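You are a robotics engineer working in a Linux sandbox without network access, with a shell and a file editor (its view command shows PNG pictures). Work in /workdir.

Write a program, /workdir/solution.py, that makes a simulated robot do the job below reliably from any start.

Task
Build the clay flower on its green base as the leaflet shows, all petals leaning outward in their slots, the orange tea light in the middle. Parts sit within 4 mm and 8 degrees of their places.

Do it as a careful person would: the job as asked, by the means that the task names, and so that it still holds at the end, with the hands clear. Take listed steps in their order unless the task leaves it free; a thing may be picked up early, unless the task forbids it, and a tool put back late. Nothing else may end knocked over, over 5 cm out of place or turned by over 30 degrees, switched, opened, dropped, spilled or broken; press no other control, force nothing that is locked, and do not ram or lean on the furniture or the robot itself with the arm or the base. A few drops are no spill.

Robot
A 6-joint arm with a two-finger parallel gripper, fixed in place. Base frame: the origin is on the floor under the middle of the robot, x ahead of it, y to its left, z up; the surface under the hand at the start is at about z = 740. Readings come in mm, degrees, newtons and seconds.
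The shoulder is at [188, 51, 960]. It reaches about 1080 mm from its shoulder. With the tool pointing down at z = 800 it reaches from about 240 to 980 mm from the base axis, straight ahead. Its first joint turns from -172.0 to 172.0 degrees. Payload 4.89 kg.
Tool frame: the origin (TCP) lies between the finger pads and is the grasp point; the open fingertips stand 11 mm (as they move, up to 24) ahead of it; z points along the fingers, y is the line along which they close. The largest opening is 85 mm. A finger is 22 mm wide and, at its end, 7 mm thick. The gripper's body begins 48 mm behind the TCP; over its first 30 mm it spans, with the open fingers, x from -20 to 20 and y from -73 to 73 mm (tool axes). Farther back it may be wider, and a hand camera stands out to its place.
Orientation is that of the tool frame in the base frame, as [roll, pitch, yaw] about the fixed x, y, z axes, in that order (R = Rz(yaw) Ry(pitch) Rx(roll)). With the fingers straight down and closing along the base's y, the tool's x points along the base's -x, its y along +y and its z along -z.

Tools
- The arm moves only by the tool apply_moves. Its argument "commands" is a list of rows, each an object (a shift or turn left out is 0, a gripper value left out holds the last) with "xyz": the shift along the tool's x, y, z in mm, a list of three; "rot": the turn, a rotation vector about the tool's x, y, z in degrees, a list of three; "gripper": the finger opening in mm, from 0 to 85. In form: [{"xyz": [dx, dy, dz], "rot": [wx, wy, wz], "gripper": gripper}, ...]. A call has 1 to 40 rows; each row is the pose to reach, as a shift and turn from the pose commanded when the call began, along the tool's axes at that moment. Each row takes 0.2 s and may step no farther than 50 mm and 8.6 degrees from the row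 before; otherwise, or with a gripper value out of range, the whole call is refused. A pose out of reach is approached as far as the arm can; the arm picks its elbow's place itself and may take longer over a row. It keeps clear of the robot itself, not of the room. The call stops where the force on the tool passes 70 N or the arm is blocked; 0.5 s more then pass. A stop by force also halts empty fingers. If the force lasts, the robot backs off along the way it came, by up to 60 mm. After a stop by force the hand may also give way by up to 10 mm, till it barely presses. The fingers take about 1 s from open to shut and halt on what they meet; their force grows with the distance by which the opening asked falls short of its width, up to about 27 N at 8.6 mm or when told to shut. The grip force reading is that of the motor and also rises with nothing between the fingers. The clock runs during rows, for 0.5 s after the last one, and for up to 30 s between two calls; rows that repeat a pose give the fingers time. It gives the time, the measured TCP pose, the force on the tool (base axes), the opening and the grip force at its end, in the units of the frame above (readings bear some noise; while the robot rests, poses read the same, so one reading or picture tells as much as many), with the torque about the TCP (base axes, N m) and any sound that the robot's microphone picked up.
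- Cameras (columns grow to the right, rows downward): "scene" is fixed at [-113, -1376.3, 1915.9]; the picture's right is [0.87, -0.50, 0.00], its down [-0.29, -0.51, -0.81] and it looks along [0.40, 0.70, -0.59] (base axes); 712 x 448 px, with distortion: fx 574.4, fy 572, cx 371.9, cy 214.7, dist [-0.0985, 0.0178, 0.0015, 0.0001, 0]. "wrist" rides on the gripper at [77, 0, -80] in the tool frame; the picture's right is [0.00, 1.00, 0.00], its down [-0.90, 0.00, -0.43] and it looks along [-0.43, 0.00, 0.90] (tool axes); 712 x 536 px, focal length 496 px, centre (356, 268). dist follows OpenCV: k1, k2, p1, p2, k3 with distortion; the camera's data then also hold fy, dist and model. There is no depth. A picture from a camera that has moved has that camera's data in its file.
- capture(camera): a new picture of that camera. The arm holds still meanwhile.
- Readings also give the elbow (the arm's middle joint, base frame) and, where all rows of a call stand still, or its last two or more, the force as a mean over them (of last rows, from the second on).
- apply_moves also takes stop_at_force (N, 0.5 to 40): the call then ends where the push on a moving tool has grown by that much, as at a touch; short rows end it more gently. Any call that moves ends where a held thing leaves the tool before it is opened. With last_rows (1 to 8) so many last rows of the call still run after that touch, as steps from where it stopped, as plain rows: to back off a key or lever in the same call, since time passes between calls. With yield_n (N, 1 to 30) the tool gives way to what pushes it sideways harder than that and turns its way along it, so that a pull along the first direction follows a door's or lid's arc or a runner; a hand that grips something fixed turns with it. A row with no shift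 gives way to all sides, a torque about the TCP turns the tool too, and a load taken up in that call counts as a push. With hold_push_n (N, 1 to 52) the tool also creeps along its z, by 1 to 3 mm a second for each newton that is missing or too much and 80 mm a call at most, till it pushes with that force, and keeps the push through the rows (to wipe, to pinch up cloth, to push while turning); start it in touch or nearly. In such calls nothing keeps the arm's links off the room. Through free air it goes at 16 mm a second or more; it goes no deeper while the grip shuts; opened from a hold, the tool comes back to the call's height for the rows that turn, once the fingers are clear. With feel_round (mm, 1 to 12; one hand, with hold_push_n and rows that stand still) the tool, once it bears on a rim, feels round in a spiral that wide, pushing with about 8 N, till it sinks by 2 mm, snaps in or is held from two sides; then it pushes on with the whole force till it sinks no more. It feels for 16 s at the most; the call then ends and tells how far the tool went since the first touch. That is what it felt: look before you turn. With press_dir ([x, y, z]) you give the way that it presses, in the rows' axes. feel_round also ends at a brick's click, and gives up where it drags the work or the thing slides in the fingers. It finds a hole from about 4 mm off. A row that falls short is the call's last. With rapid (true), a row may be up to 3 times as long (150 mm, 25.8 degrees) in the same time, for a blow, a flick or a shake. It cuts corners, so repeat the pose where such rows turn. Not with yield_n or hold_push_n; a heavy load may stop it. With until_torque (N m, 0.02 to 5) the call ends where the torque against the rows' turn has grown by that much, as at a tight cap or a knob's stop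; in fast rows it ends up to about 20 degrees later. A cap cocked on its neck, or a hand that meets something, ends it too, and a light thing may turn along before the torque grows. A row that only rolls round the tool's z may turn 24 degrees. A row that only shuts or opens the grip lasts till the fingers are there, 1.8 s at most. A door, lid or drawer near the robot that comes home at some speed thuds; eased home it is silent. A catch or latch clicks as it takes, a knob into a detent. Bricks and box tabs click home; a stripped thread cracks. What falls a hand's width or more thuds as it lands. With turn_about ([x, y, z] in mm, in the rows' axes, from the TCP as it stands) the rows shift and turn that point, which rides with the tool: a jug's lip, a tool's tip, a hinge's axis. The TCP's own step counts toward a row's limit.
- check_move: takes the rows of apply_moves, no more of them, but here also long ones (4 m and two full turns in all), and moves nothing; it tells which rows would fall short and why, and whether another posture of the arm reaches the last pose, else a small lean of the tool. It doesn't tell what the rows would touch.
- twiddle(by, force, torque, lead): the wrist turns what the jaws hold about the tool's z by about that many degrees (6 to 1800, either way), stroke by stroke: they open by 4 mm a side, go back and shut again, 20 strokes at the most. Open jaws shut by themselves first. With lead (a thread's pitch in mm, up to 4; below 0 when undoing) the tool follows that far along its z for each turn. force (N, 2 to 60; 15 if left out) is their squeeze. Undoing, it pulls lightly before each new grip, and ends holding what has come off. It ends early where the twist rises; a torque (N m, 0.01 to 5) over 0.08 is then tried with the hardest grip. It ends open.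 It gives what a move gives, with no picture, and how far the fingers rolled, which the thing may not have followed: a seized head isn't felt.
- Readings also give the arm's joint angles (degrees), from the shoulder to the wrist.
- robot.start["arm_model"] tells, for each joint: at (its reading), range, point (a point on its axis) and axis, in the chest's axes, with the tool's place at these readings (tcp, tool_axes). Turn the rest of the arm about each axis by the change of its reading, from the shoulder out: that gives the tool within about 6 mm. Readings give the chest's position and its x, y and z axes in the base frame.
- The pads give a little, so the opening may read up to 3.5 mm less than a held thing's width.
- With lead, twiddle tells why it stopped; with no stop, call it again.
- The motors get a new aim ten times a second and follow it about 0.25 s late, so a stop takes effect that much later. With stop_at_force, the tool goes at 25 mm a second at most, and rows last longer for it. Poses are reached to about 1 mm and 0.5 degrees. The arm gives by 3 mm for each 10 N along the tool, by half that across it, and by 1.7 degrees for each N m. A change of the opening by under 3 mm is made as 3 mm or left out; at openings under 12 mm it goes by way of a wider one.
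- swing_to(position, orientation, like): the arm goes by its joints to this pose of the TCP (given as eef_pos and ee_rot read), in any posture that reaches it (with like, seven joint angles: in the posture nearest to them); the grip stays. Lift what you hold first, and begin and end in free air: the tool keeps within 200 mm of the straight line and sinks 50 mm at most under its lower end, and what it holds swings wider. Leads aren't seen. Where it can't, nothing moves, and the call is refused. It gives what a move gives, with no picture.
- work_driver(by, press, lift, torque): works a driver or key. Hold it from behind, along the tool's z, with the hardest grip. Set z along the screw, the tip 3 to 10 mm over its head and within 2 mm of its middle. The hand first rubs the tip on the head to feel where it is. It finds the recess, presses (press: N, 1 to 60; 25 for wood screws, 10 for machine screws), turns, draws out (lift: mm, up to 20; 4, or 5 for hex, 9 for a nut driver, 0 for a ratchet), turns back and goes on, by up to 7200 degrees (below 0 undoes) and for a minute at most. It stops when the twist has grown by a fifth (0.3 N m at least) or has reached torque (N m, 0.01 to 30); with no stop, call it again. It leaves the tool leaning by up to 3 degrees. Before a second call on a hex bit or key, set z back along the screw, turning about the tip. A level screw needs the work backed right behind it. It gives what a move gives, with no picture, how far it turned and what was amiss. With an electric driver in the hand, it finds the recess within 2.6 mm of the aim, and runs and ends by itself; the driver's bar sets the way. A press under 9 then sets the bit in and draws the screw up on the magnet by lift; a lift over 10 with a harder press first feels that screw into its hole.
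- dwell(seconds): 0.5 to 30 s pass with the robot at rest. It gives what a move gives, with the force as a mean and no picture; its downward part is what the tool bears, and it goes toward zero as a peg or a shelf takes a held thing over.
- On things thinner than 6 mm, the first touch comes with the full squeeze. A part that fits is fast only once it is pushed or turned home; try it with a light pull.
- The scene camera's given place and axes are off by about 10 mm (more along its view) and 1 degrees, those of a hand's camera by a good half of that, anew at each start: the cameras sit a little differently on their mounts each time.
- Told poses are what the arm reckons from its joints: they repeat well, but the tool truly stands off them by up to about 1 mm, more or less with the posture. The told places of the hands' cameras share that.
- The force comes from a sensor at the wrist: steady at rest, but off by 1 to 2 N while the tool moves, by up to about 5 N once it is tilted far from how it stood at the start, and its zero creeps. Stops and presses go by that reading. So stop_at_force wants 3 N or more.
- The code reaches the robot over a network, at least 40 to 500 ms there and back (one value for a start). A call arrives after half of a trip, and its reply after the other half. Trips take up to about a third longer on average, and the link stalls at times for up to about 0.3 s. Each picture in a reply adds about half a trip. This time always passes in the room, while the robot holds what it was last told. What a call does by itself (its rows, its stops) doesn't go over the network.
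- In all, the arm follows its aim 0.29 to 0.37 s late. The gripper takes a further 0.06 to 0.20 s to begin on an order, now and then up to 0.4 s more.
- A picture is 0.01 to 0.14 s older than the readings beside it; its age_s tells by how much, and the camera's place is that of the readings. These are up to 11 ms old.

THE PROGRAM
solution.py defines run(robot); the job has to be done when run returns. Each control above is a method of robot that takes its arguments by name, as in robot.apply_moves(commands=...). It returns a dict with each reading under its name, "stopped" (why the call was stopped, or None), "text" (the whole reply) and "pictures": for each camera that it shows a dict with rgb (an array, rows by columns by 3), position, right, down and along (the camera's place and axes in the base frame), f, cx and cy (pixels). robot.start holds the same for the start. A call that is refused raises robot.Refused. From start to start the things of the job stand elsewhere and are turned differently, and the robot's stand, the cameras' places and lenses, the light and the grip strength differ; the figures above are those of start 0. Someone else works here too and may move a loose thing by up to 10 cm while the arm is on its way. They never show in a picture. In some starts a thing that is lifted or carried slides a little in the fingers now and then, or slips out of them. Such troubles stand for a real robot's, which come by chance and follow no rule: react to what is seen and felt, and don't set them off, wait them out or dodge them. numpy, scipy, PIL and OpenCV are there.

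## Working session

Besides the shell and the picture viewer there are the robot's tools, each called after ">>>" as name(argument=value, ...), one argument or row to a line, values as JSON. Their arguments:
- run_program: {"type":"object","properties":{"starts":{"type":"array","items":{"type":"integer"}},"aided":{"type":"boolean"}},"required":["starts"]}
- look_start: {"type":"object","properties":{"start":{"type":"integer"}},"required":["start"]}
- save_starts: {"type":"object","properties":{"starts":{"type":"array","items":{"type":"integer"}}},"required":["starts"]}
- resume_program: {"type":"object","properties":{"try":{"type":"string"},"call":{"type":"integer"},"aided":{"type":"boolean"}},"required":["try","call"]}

Start 0 reads:
t: 0.0
eef_pos: [332.8, -320.2, 1074.4]
ee_rot: [-179.9, 0.0, 180.0]
force: [0.0, 0.0, 0.0]
ft_torque: [0.0, 0.0, 0.0]
gripper_width: 85.3
grip_force: 0.1
joint angles: [-68.1, -12.1, 0.0, 110.8, 98.8, 90.0, -68.1]
elbow: [33.3, 85.0, 1375.8]
chest position: [-0.1, -0.1, 960.0]
chest axes: [[1.0, -0.0002, 0.0], [0.0002, 1.0, 0.0], [0.0, 0.0, 1.0]]
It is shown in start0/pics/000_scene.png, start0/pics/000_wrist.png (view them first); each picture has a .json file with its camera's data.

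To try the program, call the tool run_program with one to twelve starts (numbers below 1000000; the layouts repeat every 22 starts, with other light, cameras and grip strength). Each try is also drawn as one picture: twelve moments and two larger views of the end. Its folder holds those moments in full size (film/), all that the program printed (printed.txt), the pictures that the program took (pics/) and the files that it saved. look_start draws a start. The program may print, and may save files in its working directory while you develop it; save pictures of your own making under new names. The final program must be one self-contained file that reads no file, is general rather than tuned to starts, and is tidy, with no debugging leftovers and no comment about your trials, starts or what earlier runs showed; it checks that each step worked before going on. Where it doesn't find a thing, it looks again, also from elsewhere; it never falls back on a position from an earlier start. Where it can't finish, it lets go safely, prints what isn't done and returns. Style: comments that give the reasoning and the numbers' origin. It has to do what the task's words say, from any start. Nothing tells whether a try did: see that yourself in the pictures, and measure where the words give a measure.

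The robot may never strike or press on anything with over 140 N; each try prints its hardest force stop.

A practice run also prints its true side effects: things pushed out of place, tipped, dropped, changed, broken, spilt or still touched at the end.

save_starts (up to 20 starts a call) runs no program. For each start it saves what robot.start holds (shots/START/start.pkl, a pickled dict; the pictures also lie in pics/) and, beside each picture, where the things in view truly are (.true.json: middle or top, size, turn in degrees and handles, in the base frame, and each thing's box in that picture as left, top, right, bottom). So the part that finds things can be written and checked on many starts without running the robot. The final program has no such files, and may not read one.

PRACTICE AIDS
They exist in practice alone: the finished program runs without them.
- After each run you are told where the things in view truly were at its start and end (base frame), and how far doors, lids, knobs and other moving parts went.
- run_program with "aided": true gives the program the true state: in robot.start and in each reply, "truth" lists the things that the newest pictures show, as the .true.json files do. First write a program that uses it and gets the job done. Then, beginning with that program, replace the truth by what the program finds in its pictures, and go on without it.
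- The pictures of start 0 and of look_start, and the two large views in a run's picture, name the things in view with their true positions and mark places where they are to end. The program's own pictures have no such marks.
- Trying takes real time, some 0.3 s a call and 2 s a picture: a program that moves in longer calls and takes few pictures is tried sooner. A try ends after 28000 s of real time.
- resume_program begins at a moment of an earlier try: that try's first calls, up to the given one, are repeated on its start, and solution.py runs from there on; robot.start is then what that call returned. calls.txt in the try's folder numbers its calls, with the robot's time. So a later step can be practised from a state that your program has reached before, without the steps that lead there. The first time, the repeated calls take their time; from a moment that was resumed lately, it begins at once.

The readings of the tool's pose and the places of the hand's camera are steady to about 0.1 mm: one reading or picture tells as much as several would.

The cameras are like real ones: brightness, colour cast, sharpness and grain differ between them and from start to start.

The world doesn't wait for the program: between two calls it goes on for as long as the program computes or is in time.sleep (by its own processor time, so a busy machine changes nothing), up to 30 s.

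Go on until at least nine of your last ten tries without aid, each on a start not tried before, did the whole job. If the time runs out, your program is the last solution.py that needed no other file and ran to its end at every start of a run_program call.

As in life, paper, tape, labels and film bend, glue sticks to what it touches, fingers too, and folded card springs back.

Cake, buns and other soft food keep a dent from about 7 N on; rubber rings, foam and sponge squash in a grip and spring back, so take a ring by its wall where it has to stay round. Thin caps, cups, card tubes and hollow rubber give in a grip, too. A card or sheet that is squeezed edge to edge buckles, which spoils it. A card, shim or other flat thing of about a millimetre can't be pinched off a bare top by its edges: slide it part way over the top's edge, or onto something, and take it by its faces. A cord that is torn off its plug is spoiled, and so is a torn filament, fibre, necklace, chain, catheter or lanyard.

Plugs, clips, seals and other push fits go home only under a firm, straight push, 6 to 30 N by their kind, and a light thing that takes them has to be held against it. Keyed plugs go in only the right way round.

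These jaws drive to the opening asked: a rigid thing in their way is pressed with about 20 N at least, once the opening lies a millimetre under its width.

```bash
cd /workdir; ls -laR . | head -50; cat start0/pics/*.json; nproc; free -g; python3 -c "import cv2, numpy, scipy; print(cv2.__version__, numpy.__version__, scipy.__version__)"
```

```text
.:
total 16
drwxr-xr-x  4 agent agent 4096 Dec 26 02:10 .
drwxr-xr-x 22 root  root  4096 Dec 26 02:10 ..
drwxr-xr-x  2 agent agent 4096 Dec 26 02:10 pics
drwxr-xr-x  3 agent agent 4096 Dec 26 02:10 start0

./pics:
total 8
drwxr-xr-x 2 agent agent 4096 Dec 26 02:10 .
drwxr-xr-x 4 agent agent 4096 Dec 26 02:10 ..

./start0:
total 12
drwxr-xr-x 3 agent agent 4096 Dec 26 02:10 .
drwxr-xr-x 4 agent agent 4096 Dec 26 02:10 ..
drwxr-xr-x 2 agent agent 4096 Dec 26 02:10 pics

./start0/pics:
total 896
drwxr-xr-x 2 agent agent   4096 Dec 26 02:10 .
drwxr-xr-x 3 agent agent   4096 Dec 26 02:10 ..
-rw-r--r-- 1 agent agent    277 Jan  1  1970 000_scene.json
-rw-r--r-- 1 agent agent 400009 Jan  1  1970 000_scene.png
-rw-r--r-- 1 agent agent    195 Jan  1  1970 000_wrist.json
-rw-r--r-- 1 agent agent 498781 Jan  1  1970 000_wrist.png
{"position": [-113.0, -1376.3, 1915.9], "right": [0.8687, -0.4953, 0.0], "down": [-0.2917, -0.5116, -0.8082], "along": [0.4003, 0.7021, -0.5889], "f": 574.4, "cx": 371.9, "cy": 214.7, "fy": 572.0, "dist": [-0.0985, 0.0178, 0.0015, 0.0001, 0], "model": "radial", "age_s": 0.099}{"position": [255.9, -319.9, 1154.1], "right": [0.0005, 1.0, -0.0037], "down": [0.9029, 0.0011, 0.4297], "along": [0.4297, -0.0035, -0.9029], "f": 495.8, "cx": 356.0, "cy": 268.0, "age_s": 0.018}2
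               total        used        free      shared  buff/cache   available
Mem:               3           0           3           0           0           3
Swap:              0           0           0
4.12.0 2.3.5 1.16.1
```

View /workdir/start0/pics/000_scene.png

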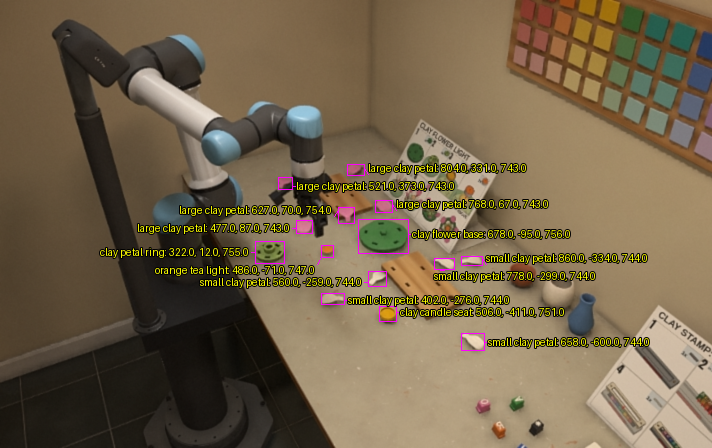

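View /workdir/start0/pics/000_wrist.png

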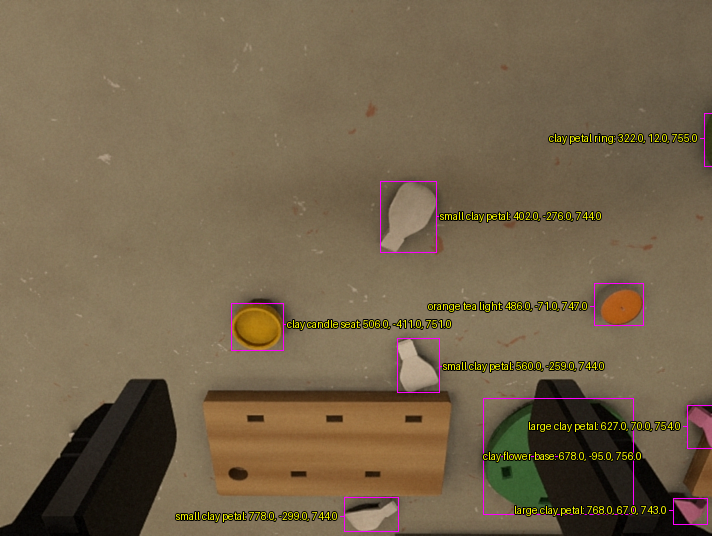

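>>> save_starts(
  starts=[0,1,2,3,4,5,6,7,8,9,10,11,12,13,14,15,16,17,18,19],
)

```text
shots/0: start.pkl, pics/000_scene.true.json, pics/000_wrist.true.json
shots/1: start.pkl, pics/000_scene.true.json, pics/000_wrist.true.json
shots/2: start.pkl, pics/000_scene.true.json, pics/000_wrist.true.json
shots/3: start.pkl, pics/000_scene.true.json, pics/000_wrist.true.json
shots/4: start.pkl, pics/000_scene.true.json, pics/000_wrist.true.json
shots/5: start.pkl, pics/000_scene.true.json, pics/000_wrist.true.json
shots/6: start.pkl, pics/000_scene.true.json, pics/000_wrist.true.json
shots/7: start.pkl, pics/000_scene.true.json, pics/000_wrist.true.json
shots/8: start.pkl, pics/000_scene.true.json, pics/000_wrist.true.json
shots/9: start.pkl, pics/000_scene.true.json, pics/000_wrist.true.json
shots/10: start.pkl, pics/000_scene.true.json, pics/000_wrist.true.json
shots/11: start.pkl, pics/000_scene.true.json, pics/000_wrist.true.json
shots/12: start.pkl, pics/000_scene.true.json, pics/000_wrist.true.json
shots/13: start.pkl, pics/000_scene.true.json, pics/000_wrist.true.json
shots/14: start.pkl, pics/000_scene.true.json, pics/000_wrist.true.json
shots/15: start.pkl, pics/000_scene.true.json, pics/000_wrist.true.json
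shots/16: start.pkl, pics/000_scene.true.json, pics/000_wrist.true.json
shots/17: start.pkl, pics/000_scene.true.json, pics/000_wrist.true.json
shots/18: start.pkl, pics/000_scene.true.json, pics/000_wrist.true.json
shots/19: start.pkl, pics/000_scene.true.json, pics/000_wrist.true.json
```

>>> look_start(
  start=1,
)

```text
t: 0.0
eef_pos: [282.2, 481.5, 1060.4]
ee_rot: [-180.0, 0.1, -179.9]
force: [0.0, 0.0, 0.0]
ft_torque: [0.0, 0.0, 0.0]
gripper_width: 85.1
grip_force: 0.0
joint angles: [50.6, 4.0, 0.0, 98.0, 102.0, 90.0, 50.5]
elbow: [72.9, 26.9, 1384.1]
chest position: [-0.1, 0.2, 960.0]
chest axes: [[1.0, 0.0004, 0.0], [-0.0004, 1.0, 0.0], [0.0, 0.0, 1.0]]
pictures: runs/002_start1/pics/000_scene.png, runs/002_start1/pics/000_wrist.png
```

```bash
cd /workdir; ls -R shots/0 runs; cat shots/0/pics/000_scene.true.json; echo; cat shots/0/pics/000_wrist.true.json; python3 -c "
import pickle
d=pickle.load(open('shots/0/start.pkl','rb'))
for k,v in d.items():
    if k=='pictures':
        for c,p in v.items(): print(c,{a:(b if a!='rgb' else b.shape) for a,b in p.items()})
    else: print(k,v)
"
```

```text
runs:
002_start1

runs/002_start1:
pics

runs/002_start1/pics:
000_scene.json
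000_scene.png
000_wrist.json
000_wrist.png

shots/0:
pics
start.pkl

shots/0/pics:
000_scene.json
000_scene.png
000_scene.true.json
000_wrist.json
000_wrist.png
000_wrist.true.json
{"time_s": 0.0, "things": [{"name": "clay flower base", "centre": [678.0, -95.0, 756.0], "size": [161.0, 158.0, 33.0], "yaw": 122.0, "tilt": 0, "foot_top_z": [740.0, 773.0], "box": [358, 219, 408, 253]}, {"name": "clay petal ring", "centre": [322.0, 12.0, 755.0], "size": [91.0, 91.0, 31.0], "yaw": 112.0, "tilt": 0, "foot_top_z": [740.0, 771.0], "box": [255, 241, 284, 263]}, {"name": "clay candle seat", "centre": [506.0, -411.0, 751.0], "size": [47.0, 47.0, 22.0], "yaw": 147.0, "tilt": 0, "foot_top_z": [740.0, 762.0], "box": [379, 306, 396, 321]}, {"name": "orange tea light", "centre": [486.0, -71.0, 747.0], "size": [38.0, 38.0, 15.0], "yaw": -178.0, "tilt": 0, "foot_top_z": [740.0, 755.0], "box": [321, 245, 333, 257]}, {"name": "large clay petal", "centre": [521.0, 373.0, 743.0], "size": [52.0, 47.0, 53.0], "yaw": -50.0, "tilt": 51, "foot_top_z": [708.0, 778.0], "box": [278, 177, 292, 189]}, {"name": "large clay petal", "centre": [627.0, 70.0, 754.0], "size": [52.0, 47.0, 53.0], "yaw": -15.0, "tilt": 36, "foot_top_z": [718.0, 790.0], "box": [338, 207, 354, 223]}, {"name": "large clay petal", "centre": [804.0, 331.0, 743.0], "size": [52.0, 47.0, 53.0], "yaw": 99.0, "tilt": 51, "foot_top_z": [708.0, 778.0], "box": [347, 164, 364, 175]}, {"name": "large clay petal", "centre": [477.0, 87.0, 743.0], "size": [52.0, 47.0, 53.0], "yaw": 141.0, "tilt": 51, "foot_top_z": [708.0, 778.0], "box": [296, 220, 312, 233]}, {"name": "large clay petal", "centre": [768.0, 67.0, 743.0], "size": [52.0, 47.0, 53.0], "yaw": -175.0, "tilt": 51, "foot_top_z": [708.0, 778.0], "box": [375, 200, 392, 212]}, {"name": "small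 clay petal", "centre": [860.0, -334.0, 744.0], "size": [36.0, 26.0, 61.0], "yaw": -116.0, "tilt": 72, "foot_top_z": [722.0, 766.0], "box": [461, 256, 482, 265]}, {"name": "small clay petal", "centre": [778.0, -299.0, 744.0], "size": [36.0, 26.0, 61.0], "yaw": -151.0, "tilt": 72, "foot_top_z": [722.0, 766.0], "box": [434, 258, 454, 269]}, {"name": "small clay petal", "centre": [560.0, -259.0, 744.0], "size": [36.0, 26.0, 61.0], "yaw": -68.0, "tilt": 72, "foot_top_z": [722.0, 766.0], "box": [368, 271, 386, 286]}, {"name": "small clay petal", "centre": [658.0, -600.0, 744.0], "size": [36.0, 26.0, 61.0], "yaw": -163.0, "tilt": 72, "foot_top_z": [722.0, 766.0], "box": [461, 333, 484, 350]}, {"name": "small clay petal", "centre": [402.0, -276.0, 744.0], "size": [36.0, 26.0, 61.0], "yaw": 64.0, "tilt": 72, "foot_top_z": [722.0, 766.0], "box": [321, 293, 344, 304]}]}
{"time_s": 0.0, "things": [{"name": "clay flower base", "centre": [678.0, -95.0, 756.0], "size": [161.0, 158.0, 33.0], "yaw": 122.0, "tilt": 0, "foot_top_z": [740.0, 773.0], "box": [483, 398, 633, 514]}, {"name": "clay petal ring", "centre": [322.0, 12.0, 755.0], "size": [91.0, 91.0, 31.0], "yaw": 112.0, "tilt": 0, "foot_top_z": [740.0, 771.0], "box": [704, 113, 712, 166]}, {"name": "clay candle seat", "centre": [506.0, -411.0, 751.0], "size": [47.0, 47.0, 22.0], "yaw": 147.0, "tilt": 0, "foot_top_z": [740.0, 762.0], "box": [231, 303, 283, 350]}, {"name": "orange tea light", "centre": [486.0, -71.0, 747.0], "size": [38.0, 38.0, 15.0], "yaw": -178.0, "tilt": 0, "foot_top_z": [740.0, 755.0], "box": [594, 283, 643, 325]}, {"name": "large clay petal", "centre": [521.0, 373.0, 743.0], "size": [52.0, 47.0, 53.0], "yaw": -50.0, "tilt": 51, "foot_top_z": [708.0, 778.0]}, {"name": "large clay petal", "centre": [627.0, 70.0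, 754.0], "size": [52.0, 47.0, 53.0], "yaw": -15.0, "tilt": 36, "foot_top_z": [718.0, 790.0], "box": [687, 405, 712, 448]}, {"name": "large clay petal", "centre": [804.0, 331.0, 743.0], "size": [52.0, 47.0, 53.0], "yaw": 99.0, "tilt": 51, "foot_top_z": [708.0, 778.0]}, {"name": "large clay petal", "centre": [477.0, 87.0, 743.0], "size": [52.0, 47.0, 53.0], "yaw": 141.0, "tilt": 51, "foot_top_z": [708.0, 778.0]}, {"name": "large clay petal", "centre": [768.0, 67.0, 743.0], "size": [52.0, 47.0, 53.0], "yaw": -175.0, "tilt": 51, "foot_top_z": [708.0, 778.0], "box": [673, 498, 707, 524]}, {"name": "small clay petal", "centre": [860.0, -334.0, 744.0], "size": [36.0, 26.0, 61.0], "yaw": -116.0, "tilt": 72, "foot_top_z": [722.0, 766.0]}, {"name": "small clay petal", "centre": [778.0, -299.0, 744.0], "size": [36.0, 26.0, 61.0], "yaw": -151.0, "tilt": 72, "foot_top_z": [722.0, 766.0], "box": [344, 497, 398, 531]}, {"name": "small clay petal", "centre": [560.0, -259.0, 744.0], "size": [36.0, 26.0, 61.0], "yaw": -68.0, "tilt": 72, "foot_top_z": [722.0, 766.0], "box": [397, 338, 439, 392]}, {"name": "small clay petal", "centre": [658.0, -600.0, 744.0], "size": [36.0, 26.0, 61.0], "yaw": -163.0, "tilt": 72, "foot_top_z": [722.0, 766.0]}, {"name": "small clay petal", "centre": [402.0, -276.0, 744.0], "size": [36.0, 26.0, 61.0], "yaw": 64.0, "tilt": 72, "foot_top_z": [722.0, 766.0], "box": [380, 181, 436, 252]}]}stopped None
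text t: 0.0
eef_pos: [332.8, -320.2, 1074.4]
ee_rot: [-179.9, 0.0, 180.0]
force: [0.0, 0.0, 0.0]
ft_torque: [0.0, 0.0, 0.0]
gripper_width: 85.3
grip_force: 0.1
joint angles: [-68.1, -12.1, 0.0, 110.8, 98.8, 90.0, -68.1]
elbow: [33.3, 85.0, 1375.8]
chest position: [-0.1, -0.1, 960.0]
chest axes: [[1.0, -0.0002, 0.0], [0.0002, 1.0, 0.0], [0.0, 0.0, 1.0]]
t 0.0
eef_pos [332.8, -320.2, 1074.4]
ee_rot [-179.9, 0.0, 180.0]
force [0.0, 0.0, 0.0]
ft_torque [0.0, 0.0, 0.0]
gripper_width 85.3
grip_force 0.1
joint angles [-68.1, -12.1, 0.0, 110.8, 98.8, 90.0, -68.1]
elbow [33.3, 85.0, 1375.8]
chest position [-0.1, -0.1, 960.0]
chest axes [[1.0, -0.0002, 0.0], [0.0002, 1.0, 0.0], [0.0, 0.0, 1.0]]
scene {'position': array([ -113. , -1376.3,  1915.9]), 'right': array([ 0.8687, -0.4953,  0.    ]), 'down': array([-0.2917, -0.5116, -0.8082]), 'along': array([ 0.4003,  0.7021, -0.5889]), 'f': 574.4, 'cx': 371.9, 'cy': 214.7, 'fy': 572.0, 'dist': array([-0.0985,  0.0178,  0.0015,  0.0001,  0.    ]), 'model': 'radial', 'age_s': 0.099, 'rgb': (448, 712, 3)}
wrist {'position': array([ 255.9, -319.9, 1154.1]), 'right': array([ 5.0e-04,  1.0e+00, -3.7e-03]), 'down': array([0.9029, 0.0011, 0.4297]), 'along': array([ 0.4297, -0.0035, -0.9029]), 'f': 495.8, 'cx': 356.0, 'cy': 268.0, 'age_s': 0.018, 'rgb': (536, 712, 3)}
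arm_model {'at': [-68.09, -12.08, 0.0, 110.78, 98.76, 90.04, -68.15], 'range': [[-170.0, 170.0], [-95.0, 112.0], [0.0, 0.0], [2.0, 164.0], [-66.0, 273.0], [-170.0, 170.0], [-175.0, 175.0]], 'point': [[60.0, 0.0, 0.0], [188.0, 51.5, 0.0], [188.0, 51.5, 0.0], [33.3, 85.1, 415.6], [177.9, -274.4, 356.3], [295.7, -227.0, 356.3], [333.0, -319.9, 256.4]], 'axis': [[0.0, 0.0, 1.0], [0.9278, 0.3731, 0.0], [0.0, 0.0, 0.0], [0.9278, 0.3731, 0.0], [-0.9278, -0.3731, 0.0], [-0.3731, 0.9278, -0.0009], [-0.0003, -0.0011, -1.0]], 'slides': [False, False, False, False, False, False, False], 'tcp': [332.9, -320.1, 114.3], 'tool_axes': [[-1.0, -0.0009, 0.0003], [-0.0009, 1.0, -0.0011], [-0.0003, -0.0011, -1.0]]}
```

View /workdir/runs/002_start1/pics/000_scene.png

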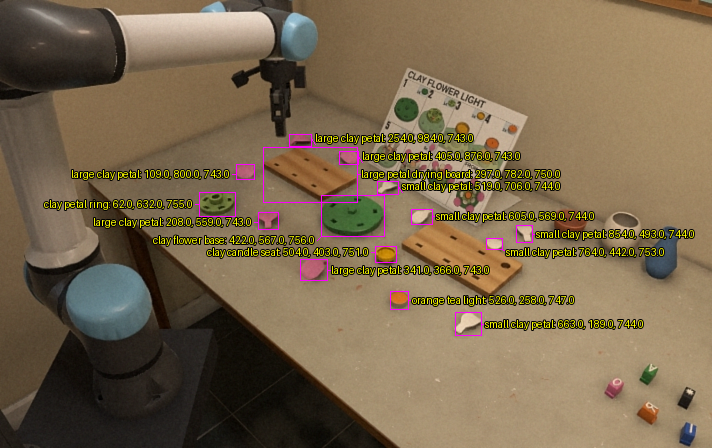

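View /workdir/runs/002_start1/pics/000_wrist.png

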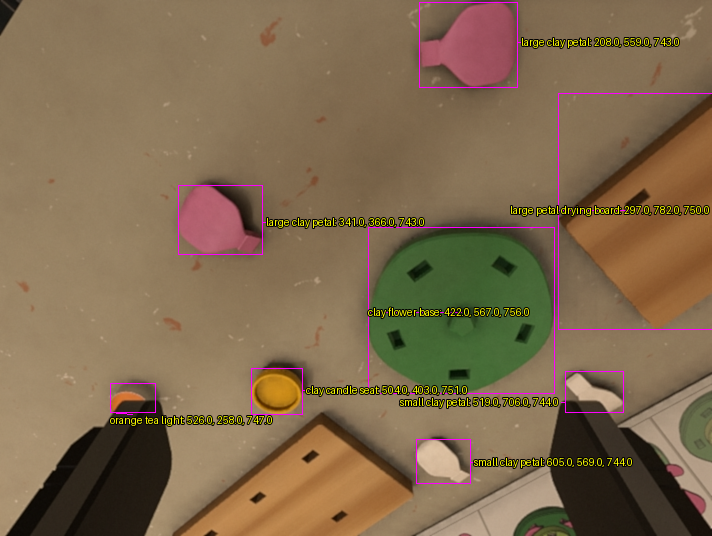

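>>> save_starts(
  starts=[20,21,22,23],
)

```text
shots/20: start.pkl, pics/000_scene.true.json, pics/000_wrist.true.json
shots/21: start.pkl, pics/000_scene.true.json, pics/000_wrist.true.json
shots/22: start.pkl, pics/000_scene.true.json, pics/000_wrist.true.json
shots/23: start.pkl, pics/000_scene.true.json, pics/000_wrist.true.json
```

```bash
cd /workdir; mkdir -p tmp; cat > tmp/sheet.py <<'E'
import cv2, numpy as np, json
for cam in ['scene','wrist']:
    for g in range(4):
        ims=[cv2.imread(f'shots/{s}/pics/000_{cam}.png') for s in range(g*6,g*6+6)]
        for i,im in enumerate(ims): cv2.putText(im,str(g*6+i),(5,25),0,1,(0,255,255),2)
        H=max(i.shape[0] for i in ims);W=max(i.shape[1] for i in ims)
        ims=[cv2.copyMakeBorder(i,0,H-i.shape[0],0,W-i.shape[1],0) for i in ims]
        cv2.imwrite(f'tmp/sheet_{cam}{g}.png',np.vstack([np.hstack(ims[i*2:i*2+2]) for i in range(3)]))
import pickle
for s in range(24):
    d=pickle.load(open(f'shots/{s}/start.pkl','rb'))
    t=json.load(open(f'shots/{s}/pics/000_scene.true.json'))['things']
    print(s,d['eef_pos'],d['ee_rot'],d['joint angles'],d['chest position'], d['pictures']['scene']['position'], d['pictures']['scene']['rgb'].shape,d['pictures']['wrist']['f'])
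    print('   ',[(x['name'].replace('clay ','')[:7],int(np.hypot(x['centre'][0]-60,x['centre'][1])),x['centre'][2],x['tilt']) for x in t])
E
python3 tmp/sheet.py
```

```text
0 [332.8, -320.2, 1074.4] [-179.9, 0.0, 180.0] [-68.1, -12.1, 0.0, 110.8, 98.8, 90.0, -68.1] [-0.1, -0.1, 960.0] [ -113.  -1376.3  1915.9] (448, 712, 3) 495.8
    [('flower ', 625, 756.0, 0), ('petal r', 262, 755.0, 0), ('candle ', 606, 751.0, 0), ('orange ', 431, 747.0, 0), ('large p', 593, 743.0, 51), ('large p', 571, 754.0, 36), ('large p', 814, 743.0, 51), ('large p', 425, 743.0, 51), ('large p', 711, 743.0, 51), ('small p', 866, 744.0, 72), ('small p', 777, 744.0, 72), ('small p', 563, 744.0, 72), ('small p', 847, 744.0, 72), ('small p', 439, 744.0, 72)]
1 [282.2, 481.5, 1060.4] [-180.0, 0.1, -179.9] [50.6, 4.0, 0.0, 98.0, 102.0, 90.0, 50.5] [-0.1, 0.2, 960.0] [ 455.6 -631.3 1607.9] (448, 712, 3) 495.8
    [('flower ', 672, 756.0, 0), ('petal r', 632, 755.0, 0), ('candle ', 599, 751.0, 0), ('orange ', 532, 747.0, 0), ('large p', 578, 743.0, 51), ('large p', 1002, 743.0, 51), ('large p', 461, 743.0, 51), ('large p', 941, 743.0, 51), ('large p', 801, 743.0, 51), ('small p', 934, 744.0, 72), ('small p', 631, 744.0, 72), ('small p', 831, 753.0, 52), ('small p', 842, 744.0, 72), ('small p', 787, 744.0, 72), ('large p', 817, 750.0, 0)]
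2 [546.9, 122.2, 1040.8] [180.0, 0.0, 180.0] [-1.4, 0.7, 0.0, 104.4, 105.1, 90.0, -1.4] [-0.1, -0.1, 959.9] [-111.1  573.6 1659. ] (448, 712, 3) 495.8
    [('flower ', 702, 756.0, 0), ('petal r', 548, 755.0, 0), ('candle ', 978, 751.0, 0), ('orange ', 565, 747.0, 0), ('large p', 943, 754.0, 36), ('large p', 465, 743.0, 51), ('large p', 665, 743.0, 51), ('large p', 912, 753.0, 34), ('large p', 675, 743.0, 51), ('small p', 742, 744.0, 72), ('small p', 505, 744.0, 72), ('small p', 837, 744.0, 72), ('small p', 863, 744.0, 72), ('small p', 983, 744.0, 72)]
3 [381.7, 499.8, 1062.1] [180.0, 0.0, -179.9] [44.2, 12.7, 0.0, 87.7, 100.3, 90.0, 44.1] [-0.0, 0.0, 960.0] [ 763.4 -215.4 1498.9] (448, 712, 3) 495.8
    [('flower ', 718, 756.0, 0), ('petal r', 596, 755.0, 0), ('candle ', 842, 751.0, 0), ('orange ', 521, 747.0, 0), ('large p', 553, 743.0, 51), ('large p', 859, 743.0, 51), ('large p', 756, 753.0, 34), ('large p', 895, 755.0, 37), ('large p', 699, 743.0, 51), ('small p', 553, 744.0, 72), ('small p', 915, 744.0, 72), ('small p', 620, 744.0, 72), ('small p', 542, 744.0, 72), ('small p', 564, 744.0, 72), ('large p', 842, 750.0, 0), ('small p', 736, 750.0, 0)]
4 [56.7, 537.1, 1018.2] [180.0, 0.0, -180.0] [75.9, 6.4, 0.0, 101.7, 108.1, 90.0, 75.9] [0.1, -0.1, 959.9] [ 602.6 -255.4 1466.5] (448, 712, 3) 495.8
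    [('flower ', 681, 756.0, 0), ('petal r', 545, 755.0, 0), ('candle ', 469, 751.0, 0), ('orange ', 545, 747.0, 0), ('large p', 634, 743.0, 51), ('large p', 725, 743.0, 51), ('large p', 832, 743.0, 51), ('large p', 766, 743.0, 51), ('large p', 836, 753.0, 34), ('small p', 561, 744.0, 72), ('small p', 592, 744.0, 72), ('small p', 825, 744.0, 72), ('small p', 817, 753.0, 52), ('small p', 847, 744.0, 72)]
5 [14.9, 448.8, 1036.2] [180.0, 0.0, -180.0] [78.5, -6.3, 0.0, 111.8, 105.4, 90.0, 78.5] [-0.1, -0.0, 960.1] [ 756.   -61.2 1431. ] (448, 712, 3) 495.8
    [('flower ', 692, 756.0, 0), ('petal r', 595, 755.0, 0), ('candle ', 758, 751.0, 0), ('orange ', 865, 747.0, 0), ('large p', 974, 753.0, 34), ('large p', 891, 743.0, 51), ('large p', 561, 743.0, 51), ('large p', 941, 753.0, 34), ('large p', 892, 743.0, 51), ('small p', 532, 744.0, 72), ('small p', 474, 744.0, 72), ('small p', 854, 744.0, 72), ('small p', 839, 744.0, 72), ('small p', 600, 744.0, 72)]
6 [281.1, 332.5, 1003.1] [180.0, 0.0, -180.0] [36.7, -12.8, 0.0, 122.0, 109.2, 90.0, 36.7] [0.1, 0.0, 960.0] [ 877.4 -166.4 1519.3] (448, 712, 3) 495.8
    [('flower ', 618, 756.0, 0), ('petal r', 463, 755.0, 0), ('candle ', 584, 751.0, 0), ('orange ', 467, 747.0, 0), ('large p', 739, 743.0, 51), ('large p', 995, 743.0, 51), ('large p', 801, 743.0, 51), ('large p', 800, 743.0, 51), ('large p', 564, 743.0, 51), ('small p', 503, 744.0, 72), ('small p', 724, 744.0, 72), ('small p', 842, 744.0, 72), ('small p', 845, 744.0, 72), ('small p', 743, 744.0, 72)]
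7 [441.9, 183.5, 1077.9] [180.0, 0.0, 179.9] [7.2, -11.7, 0.0, 110.0, 98.3, 90.0, 7.3] [-0.0, -0.1, 960.1] [-332.3  582.5 1418.3] (448, 712, 3) 495.8
    [('flower ', 686, 756.0, 0), ('petal r', 519, 755.0, 0), ('candle ', 594, 751.0, 0), ('orange ', 590, 747.0, 0), ('large p', 977, 743.0, 51), ('large p', 819, 743.0, 51), ('large p', 774, 754.0, 35), ('large p', 862, 754.0, 37), ('large p', 654, 743.0, 51), ('small p', 839, 751.0, 77), ('small p', 698, 744.0, 72), ('small p', 687, 744.0, 72), ('small p', 983, 744.0, 72), ('small p', 890, 744.0, 72)]
8 [228.7, 590.0, 1047.2] [-180.0, 0.0, 180.0] [61.4, 15.7, 0.0, 86.0, 101.7, 90.0, 61.4] [0.0, -0.0, 959.9] [ 293.9 -159.5 1739. ] (448, 712, 3) 495.8
    [('flower ', 678, 756.0, 0), ('petal r', 531, 755.0, 0), ('candle ', 618, 751.0, 0), ('orange ', 821, 747.0, 0), ('large p', 711, 743.0, 51), ('large p', 707, 743.0, 51), ('large p', 891, 743.0, 51), ('large p', 1028, 743.0, 51), ('large p', 954, 753.0, 35), ('small p', 473, 744.0, 72), ('small p', 648, 744.0, 72), ('small p', 881, 744.0, 72), ('small p', 762, 744.0, 72), ('small p', 738, 744.0, 72)]
9 [427.1, 338.5, 1001.9] [180.0, 0.1, 179.9] [27.2, 2.0, 0.0, 109.0, 111.1, 90.1, 27.2] [-0.0, 0.2, 959.9] [-255.6  756.5 1599.7] (448, 712, 3) 495.8
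    [('flower ', 727, 756.0, 0), ('petal r', 699, 755.0, 0), ('candle ', 730, 751.0, 0), ('orange ', 618, 747.0, 0), ('large p', 1018, 743.0, 51), ('large p', 898, 743.0, 51), ('large p', 735, 743.0, 51), ('large p', 919, 743.0, 51), ('large p', 556, 743.0, 51), ('small p', 824, 744.0, 72), ('small p', 665, 744.0, 72), ('small p', 882, 744.0, 72), ('small p', 870, 744.0, 72), ('small p', 981, 744.0, 72), ('small p', 772, 750.0, 0)]
10 [184.9, 556.6, 1050.7] [179.9, 0.0, -179.9] [63.8, 9.7, 0.0, 93.0, 102.8, 90.0, 63.7] [-0.0, -0.0, 960.0] [ 133.4 -211.1 1589.8] (448, 712, 3) 495.8
    [('flower ', 616, 756.0, 0), ('petal r', 783, 755.0, 0), ('candle ', 575, 751.0, 0), ('orange ', 830, 747.0, 0), ('large p', 1018, 753.0, 34), ('large p', 753, 743.0, 51), ('large p', 791, 753.0, 34), ('large p', 872, 743.0, 51), ('large p', 1062, 743.0, 51), ('small p', 679, 744.0, 72), ('small p', 692, 744.0, 72), ('small p', 746, 744.0, 72), ('small p', 737, 744.0, 72), ('small p', 486, 744.0, 72)]
11 [409.7, 262.3, 1072.9] [180.0, 0.0, 180.0] [19.0, -9.5, 0.0, 109.0, 99.4, 90.0, 19.0] [-0.1, 0.0, 959.9] [1024.1 -686.8 1881. ] (448, 712, 3) 495.8
    [('flower ', 671, 756.0, 0), ('petal r', 453, 755.0, 0), ('candle ', 808, 751.0, 0), ('orange ', 790, 747.0, 0), ('large p', 564, 743.0, 51), ('large p', 633, 753.0, 35), ('large p', 871, 743.0, 51), ('large p', 835, 743.0, 51), ('large p', 439, 743.0, 51), ('small p', 664, 744.0, 72), ('small p', 984, 744.0, 72), ('small p', 540, 744.0, 72), ('small p', 831, 744.0, 72), ('small p', 984, 744.0, 72), ('large p', 676, 750.0, 0)]
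12 [473.2, -378.3, 1072.8] [-179.9, 0.0, 180.0] [-56.3, 7.8, 0.0, 92.0, 99.9, 90.0, -56.3] [-0.1, -0.2, 959.9] [  279.3 -1142.5  1492.7] (448, 712, 3) 495.8
    [('flower ', 657, 756.0, 0), ('petal r', 470, 755.0, 0), ('candle ', 1009, 751.0, 0), ('orange ', 849, 747.0, 0), ('large p', 398, 743.0, 51), ('large p', 314, 743.0, 51), ('large p', 728, 743.0, 51), ('large p', 742, 743.0, 51), ('large p', 448, 743.0, 51), ('small p', 501, 744.0, 72), ('small p', 808, 744.0, 72), ('small p', 951, 744.0, 72), ('small p', 558, 744.0, 72), ('small p', 726, 744.0, 72)]
13 [343.5, 456.3, 1038.9] [-180.0, 0.0, 180.0] [43.7, 5.7, 0.0, 99.4, 105.1, 90.0, 43.7] [0.0, 0.1, 959.9] [ 499.3 -469.1 2267.7] (448, 712, 3) 495.8
    [('flower ', 755, 756.0, 0), ('petal r', 511, 755.0, 0), ('candle ', 639, 751.0, 0), ('orange ', 539, 747.0, 0), ('large p', 977, 743.0, 51), ('large p', 590, 743.0, 51), ('large p', 776, 754.0, 36), ('large p', 719, 743.0, 51), ('large p', 879, 743.0, 51), ('small p', 871, 744.0, 72), ('small p', 496, 744.0, 72), ('small p', 435, 744.0, 72), ('small p', 629, 750.0, 103), ('small p', 493, 744.0, 72), ('small p', 724, 750.0, 0)]
14 [491.1, 344.1, 1083.8] [180.0, 0.0, -179.9] [24.6, 6.4, 0.0, 91.9, 98.3, 90.0, 24.5] [-0.0, 0.1, 960.0] [ 583.  -595.8 1658.6] (448, 712, 3) 495.8
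    [('flower ', 609, 756.0, 0), ('petal r', 663, 755.0, 0), ('candle ', 613, 751.0, 0), ('orange ', 548, 747.0, 0), ('large p', 878, 743.0, 51), ('large p', 951, 743.0, 51), ('large p', 723, 743.0, 51), ('large p', 954, 743.0, 51), ('large p', 787, 743.0, 51), ('small p', 986, 744.0, 72), ('small p', 749, 744.0, 72), ('small p', 809, 744.0, 72), ('small p', 860, 744.0, 72), ('small p', 502, 744.0, 72), ('small p', 786, 750.0, 0)]
15 [468.2, 410.7, 989.9] [-180.0, 0.0, 179.9] [31.8, 13.3, 0.0, 97.9, 111.2, 90.0, 31.9] [-0.0, -0.0, 960.0] [ 534.1 -439.7 1388.5] (448, 712, 3) 495.8
    [('flower ', 497, 756.0, 0), ('petal r', 632, 755.0, 0), ('candle ', 828, 751.0, 0), ('orange ', 898, 747.0, 0), ('large p', 758, 743.0, 51), ('large p', 649, 743.0, 51), ('large p', 724, 743.0, 51), ('large p', 841, 753.0, 34), ('large p', 617, 743.0, 51), ('small p', 522, 744.0, 72), ('small p', 712, 744.0, 72), ('small p', 647, 744.0, 72), ('small p', 559, 744.0, 72), ('small p', 666, 744.0, 72), ('small p', 749, 750.0, 0), ('large p', 794, 750.0, 0)]
16 [-9.7, 466.6, 1021.4] [-179.9, -0.1, -180.0] [82.0, -2.7, 0.0, 110.7, 107.8, 90.0, 81.9] [0.0, -0.0, 960.1] [ 608.9 -213.8 1461.4] (448, 712, 3) 495.8
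    [('flower ', 643, 756.0, 0), ('petal r', 838, 755.0, 0), ('candle ', 562, 751.0, 0), ('orange ', 527, 747.0, 0), ('large p', 830, 743.0, 51), ('large p', 705, 743.0, 51), ('large p', 865, 744.0, 54), ('large p', 770, 743.0, 51), ('large p', 666, 743.0, 51), ('small p', 884, 744.0, 72), ('small p', 742, 744.0, 72), ('small p', 539, 744.0, 72), ('small p', 597, 744.0, 72), ('small p', 777, 756.0, 47)]
17 [227.5, 543.8, 1022.6] [180.0, 0.1, 179.9] [59.3, 10.5, 0.0, 96.3, 106.8, 90.0, 59.3] [0.1, -0.0, 960.1] [ 618.8  -41.1 1627.3] (448, 712, 3) 495.8
    [('flower ', 609, 756.0, 0), ('petal r', 577, 755.0, 0), ('candle ', 559, 751.0, 0), ('orange ', 627, 747.0, 0), ('large p', 955, 743.0, 51), ('large p', 869, 743.0, 51), ('large p', 874, 754.0, 36), ('large p', 762, 743.0, 51), ('large p', 914, 743.0, 51), ('small p', 756, 744.0, 72), ('small p', 689, 744.0, 72), ('small p', 773, 744.0, 72), ('small p', 693, 744.0, 72), ('small p', 944, 744.0, 72), ('large p', 903, 750.0, 0)]
18 [313.6, 457.4, 1079.0] [-179.9, -0.2, -179.9] [46.1, 2.6, 0.0, 96.7, 99.1, 89.9, 46.1] [-0.0, 0.0, 960.1] [ 446.3 -369.8 1465.3] (448, 712, 3) 495.8
    [('flower ', 658, 756.0, 0), ('petal r', 580, 755.0, 0), ('candle ', 603, 751.0, 0), ('orange ', 618, 747.0, 0), ('large p', 702, 743.0, 51), ('large p', 795, 743.0, 51), ('large p', 851, 743.0, 51), ('large p', 972, 753.0, 34), ('large p', 867, 753.0, 34), ('small p', 836, 744.0, 72), ('small p', 899, 744.0, 72), ('small p', 444, 744.0, 72), ('small p', 536, 744.0, 72), ('small p', 940, 744.0, 72)]
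19 [540.9, -200.9, 1034.6] [-180.0, 0.1, 179.9] [-37.6, 3.6, 0.0, 102.4, 106.0, 89.9, -37.5] [-0.0, 0.1, 959.9] [ -24.9 -633.3 1462.6] (448, 712, 3) 495.8
    [('flower ', 540, 756.0, 0), ('petal r', 718, 755.0, 0), ('candle ', 483, 751.0, 0), ('orange ', 889, 747.0, 0), ('large p', 1023, 743.0, 51), ('large p', 869, 743.0, 51), ('large p', 766, 743.0, 51), ('large p', 687, 743.0, 51), ('large p', 792, 743.0, 51), ('small p', 541, 744.0, 72), ('small p', 761, 744.0, 72), ('small p', 670, 749.0, 76), ('small p', 855, 744.0, 72), ('small p', 639, 753.0, 52), ('small p', 721, 750.0, 0)]
20 [514.5, 220.7, 1014.0] [179.9, -0.1, 180.0] [10.5, 2.3, 0.0, 106.8, 109.0, 89.9, 10.5] [-0.1, -0.0, 960.1] [ 304.5 -420.3 1615.9] (448, 712, 3) 495.8
    [('flower ', 622, 756.0, 0), ('petal r', 460, 755.0, 0), ('candle ', 746, 751.0, 0), ('orange ', 487, 747.0, 0), ('large p', 617, 743.0, 51), ('large p', 967, 743.0, 51), ('large p', 453, 743.0, 51), ('large p', 974, 743.0, 51), ('large p', 650, 743.0, 51), ('small p', 377, 744.0, 72), ('small p', 604, 754.0, 50), ('small p', 756, 744.0, 72), ('small p', 854, 744.0, 72), ('small p', 767, 744.0, 72), ('large p', 789, 750.0, 0)]
21 [7.3, 551.0, 1079.8] [-180.0, 0.0, 180.0] [81.4, 6.7, 0.0, 92.1, 98.8, 90.0, 81.4] [-0.2, -0.0, 960.0] [ 321.2 -578.6 1608.9] (448, 712, 3) 495.8
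    [('flower ', 518, 756.0, 0), ('petal r', 628, 755.0, 0), ('candle ', 875, 751.0, 0), ('orange ', 488, 747.0, 0), ('large p', 932, 747.0, 56), ('large p', 723, 743.0, 51), ('large p', 703, 743.0, 51), ('large p', 850, 754.0, 37), ('large p', 1012, 743.0, 51), ('small p', 542, 744.0, 72), ('small p', 920, 744.0, 72), ('small p', 676, 744.0, 72), ('small p', 849, 744.0, 72), ('small p', 878, 744.0, 72)]
22 [569.6, -201.0, 1014.0] [-180.0, -0.1, 180.0] [-35.6, 8.1, 0.0, 100.4, 108.4, 90.1, -35.7] [0.2, -0.1, 959.9] [ 173.5 -863.6 1444.1] (448, 712, 3) 495.8
    [('flower ', 625, 756.0, 0), ('petal r', 262, 755.0, 0), ('candle ', 606, 751.0, 0), ('orange ', 431, 747.0, 0), ('large p', 593, 743.0, 51), ('large p', 571, 754.0, 36), ('large p', 814, 743.0, 51), ('large p', 425, 743.0, 51), ('large p', 711, 743.0, 51), ('small p', 866, 744.0, 72), ('small p', 777, 744.0, 72), ('small p', 563, 744.0, 72), ('small p', 847, 744.0, 72), ('small p', 439, 744.0, 72), ('small p', 696, 750.0, 0), ('flower ', 859, 873.0, 0)]
23 [501.0, 364.0, 995.1] [180.0, 0.0, 180.0] [26.0, 12.1, 0.0, 98.5, 110.6, 90.0, 26.0] [0.1, -0.1, 959.8] [ 135.3  510.6 1879.8] (448, 712, 3) 495.8
    [('flower ', 672, 756.0, 0), ('petal r', 632, 755.0, 0), ('candle ', 599, 751.0, 0), ('orange ', 532, 747.0, 0), ('large p', 578, 743.0, 51), ('large p', 1002, 743.0, 51), ('large p', 461, 743.0, 51), ('large p', 941, 743.0, 51), ('large p', 801, 743.0, 51), ('small p', 934, 744.0, 72), ('small p', 631, 744.0, 72), ('small p', 831, 753.0, 52), ('small p', 842, 744.0, 72), ('small p', 787, 744.0, 72), ('small p', 736, 750.0, 0), ('flower ', 966, 873.0, 0)]
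```

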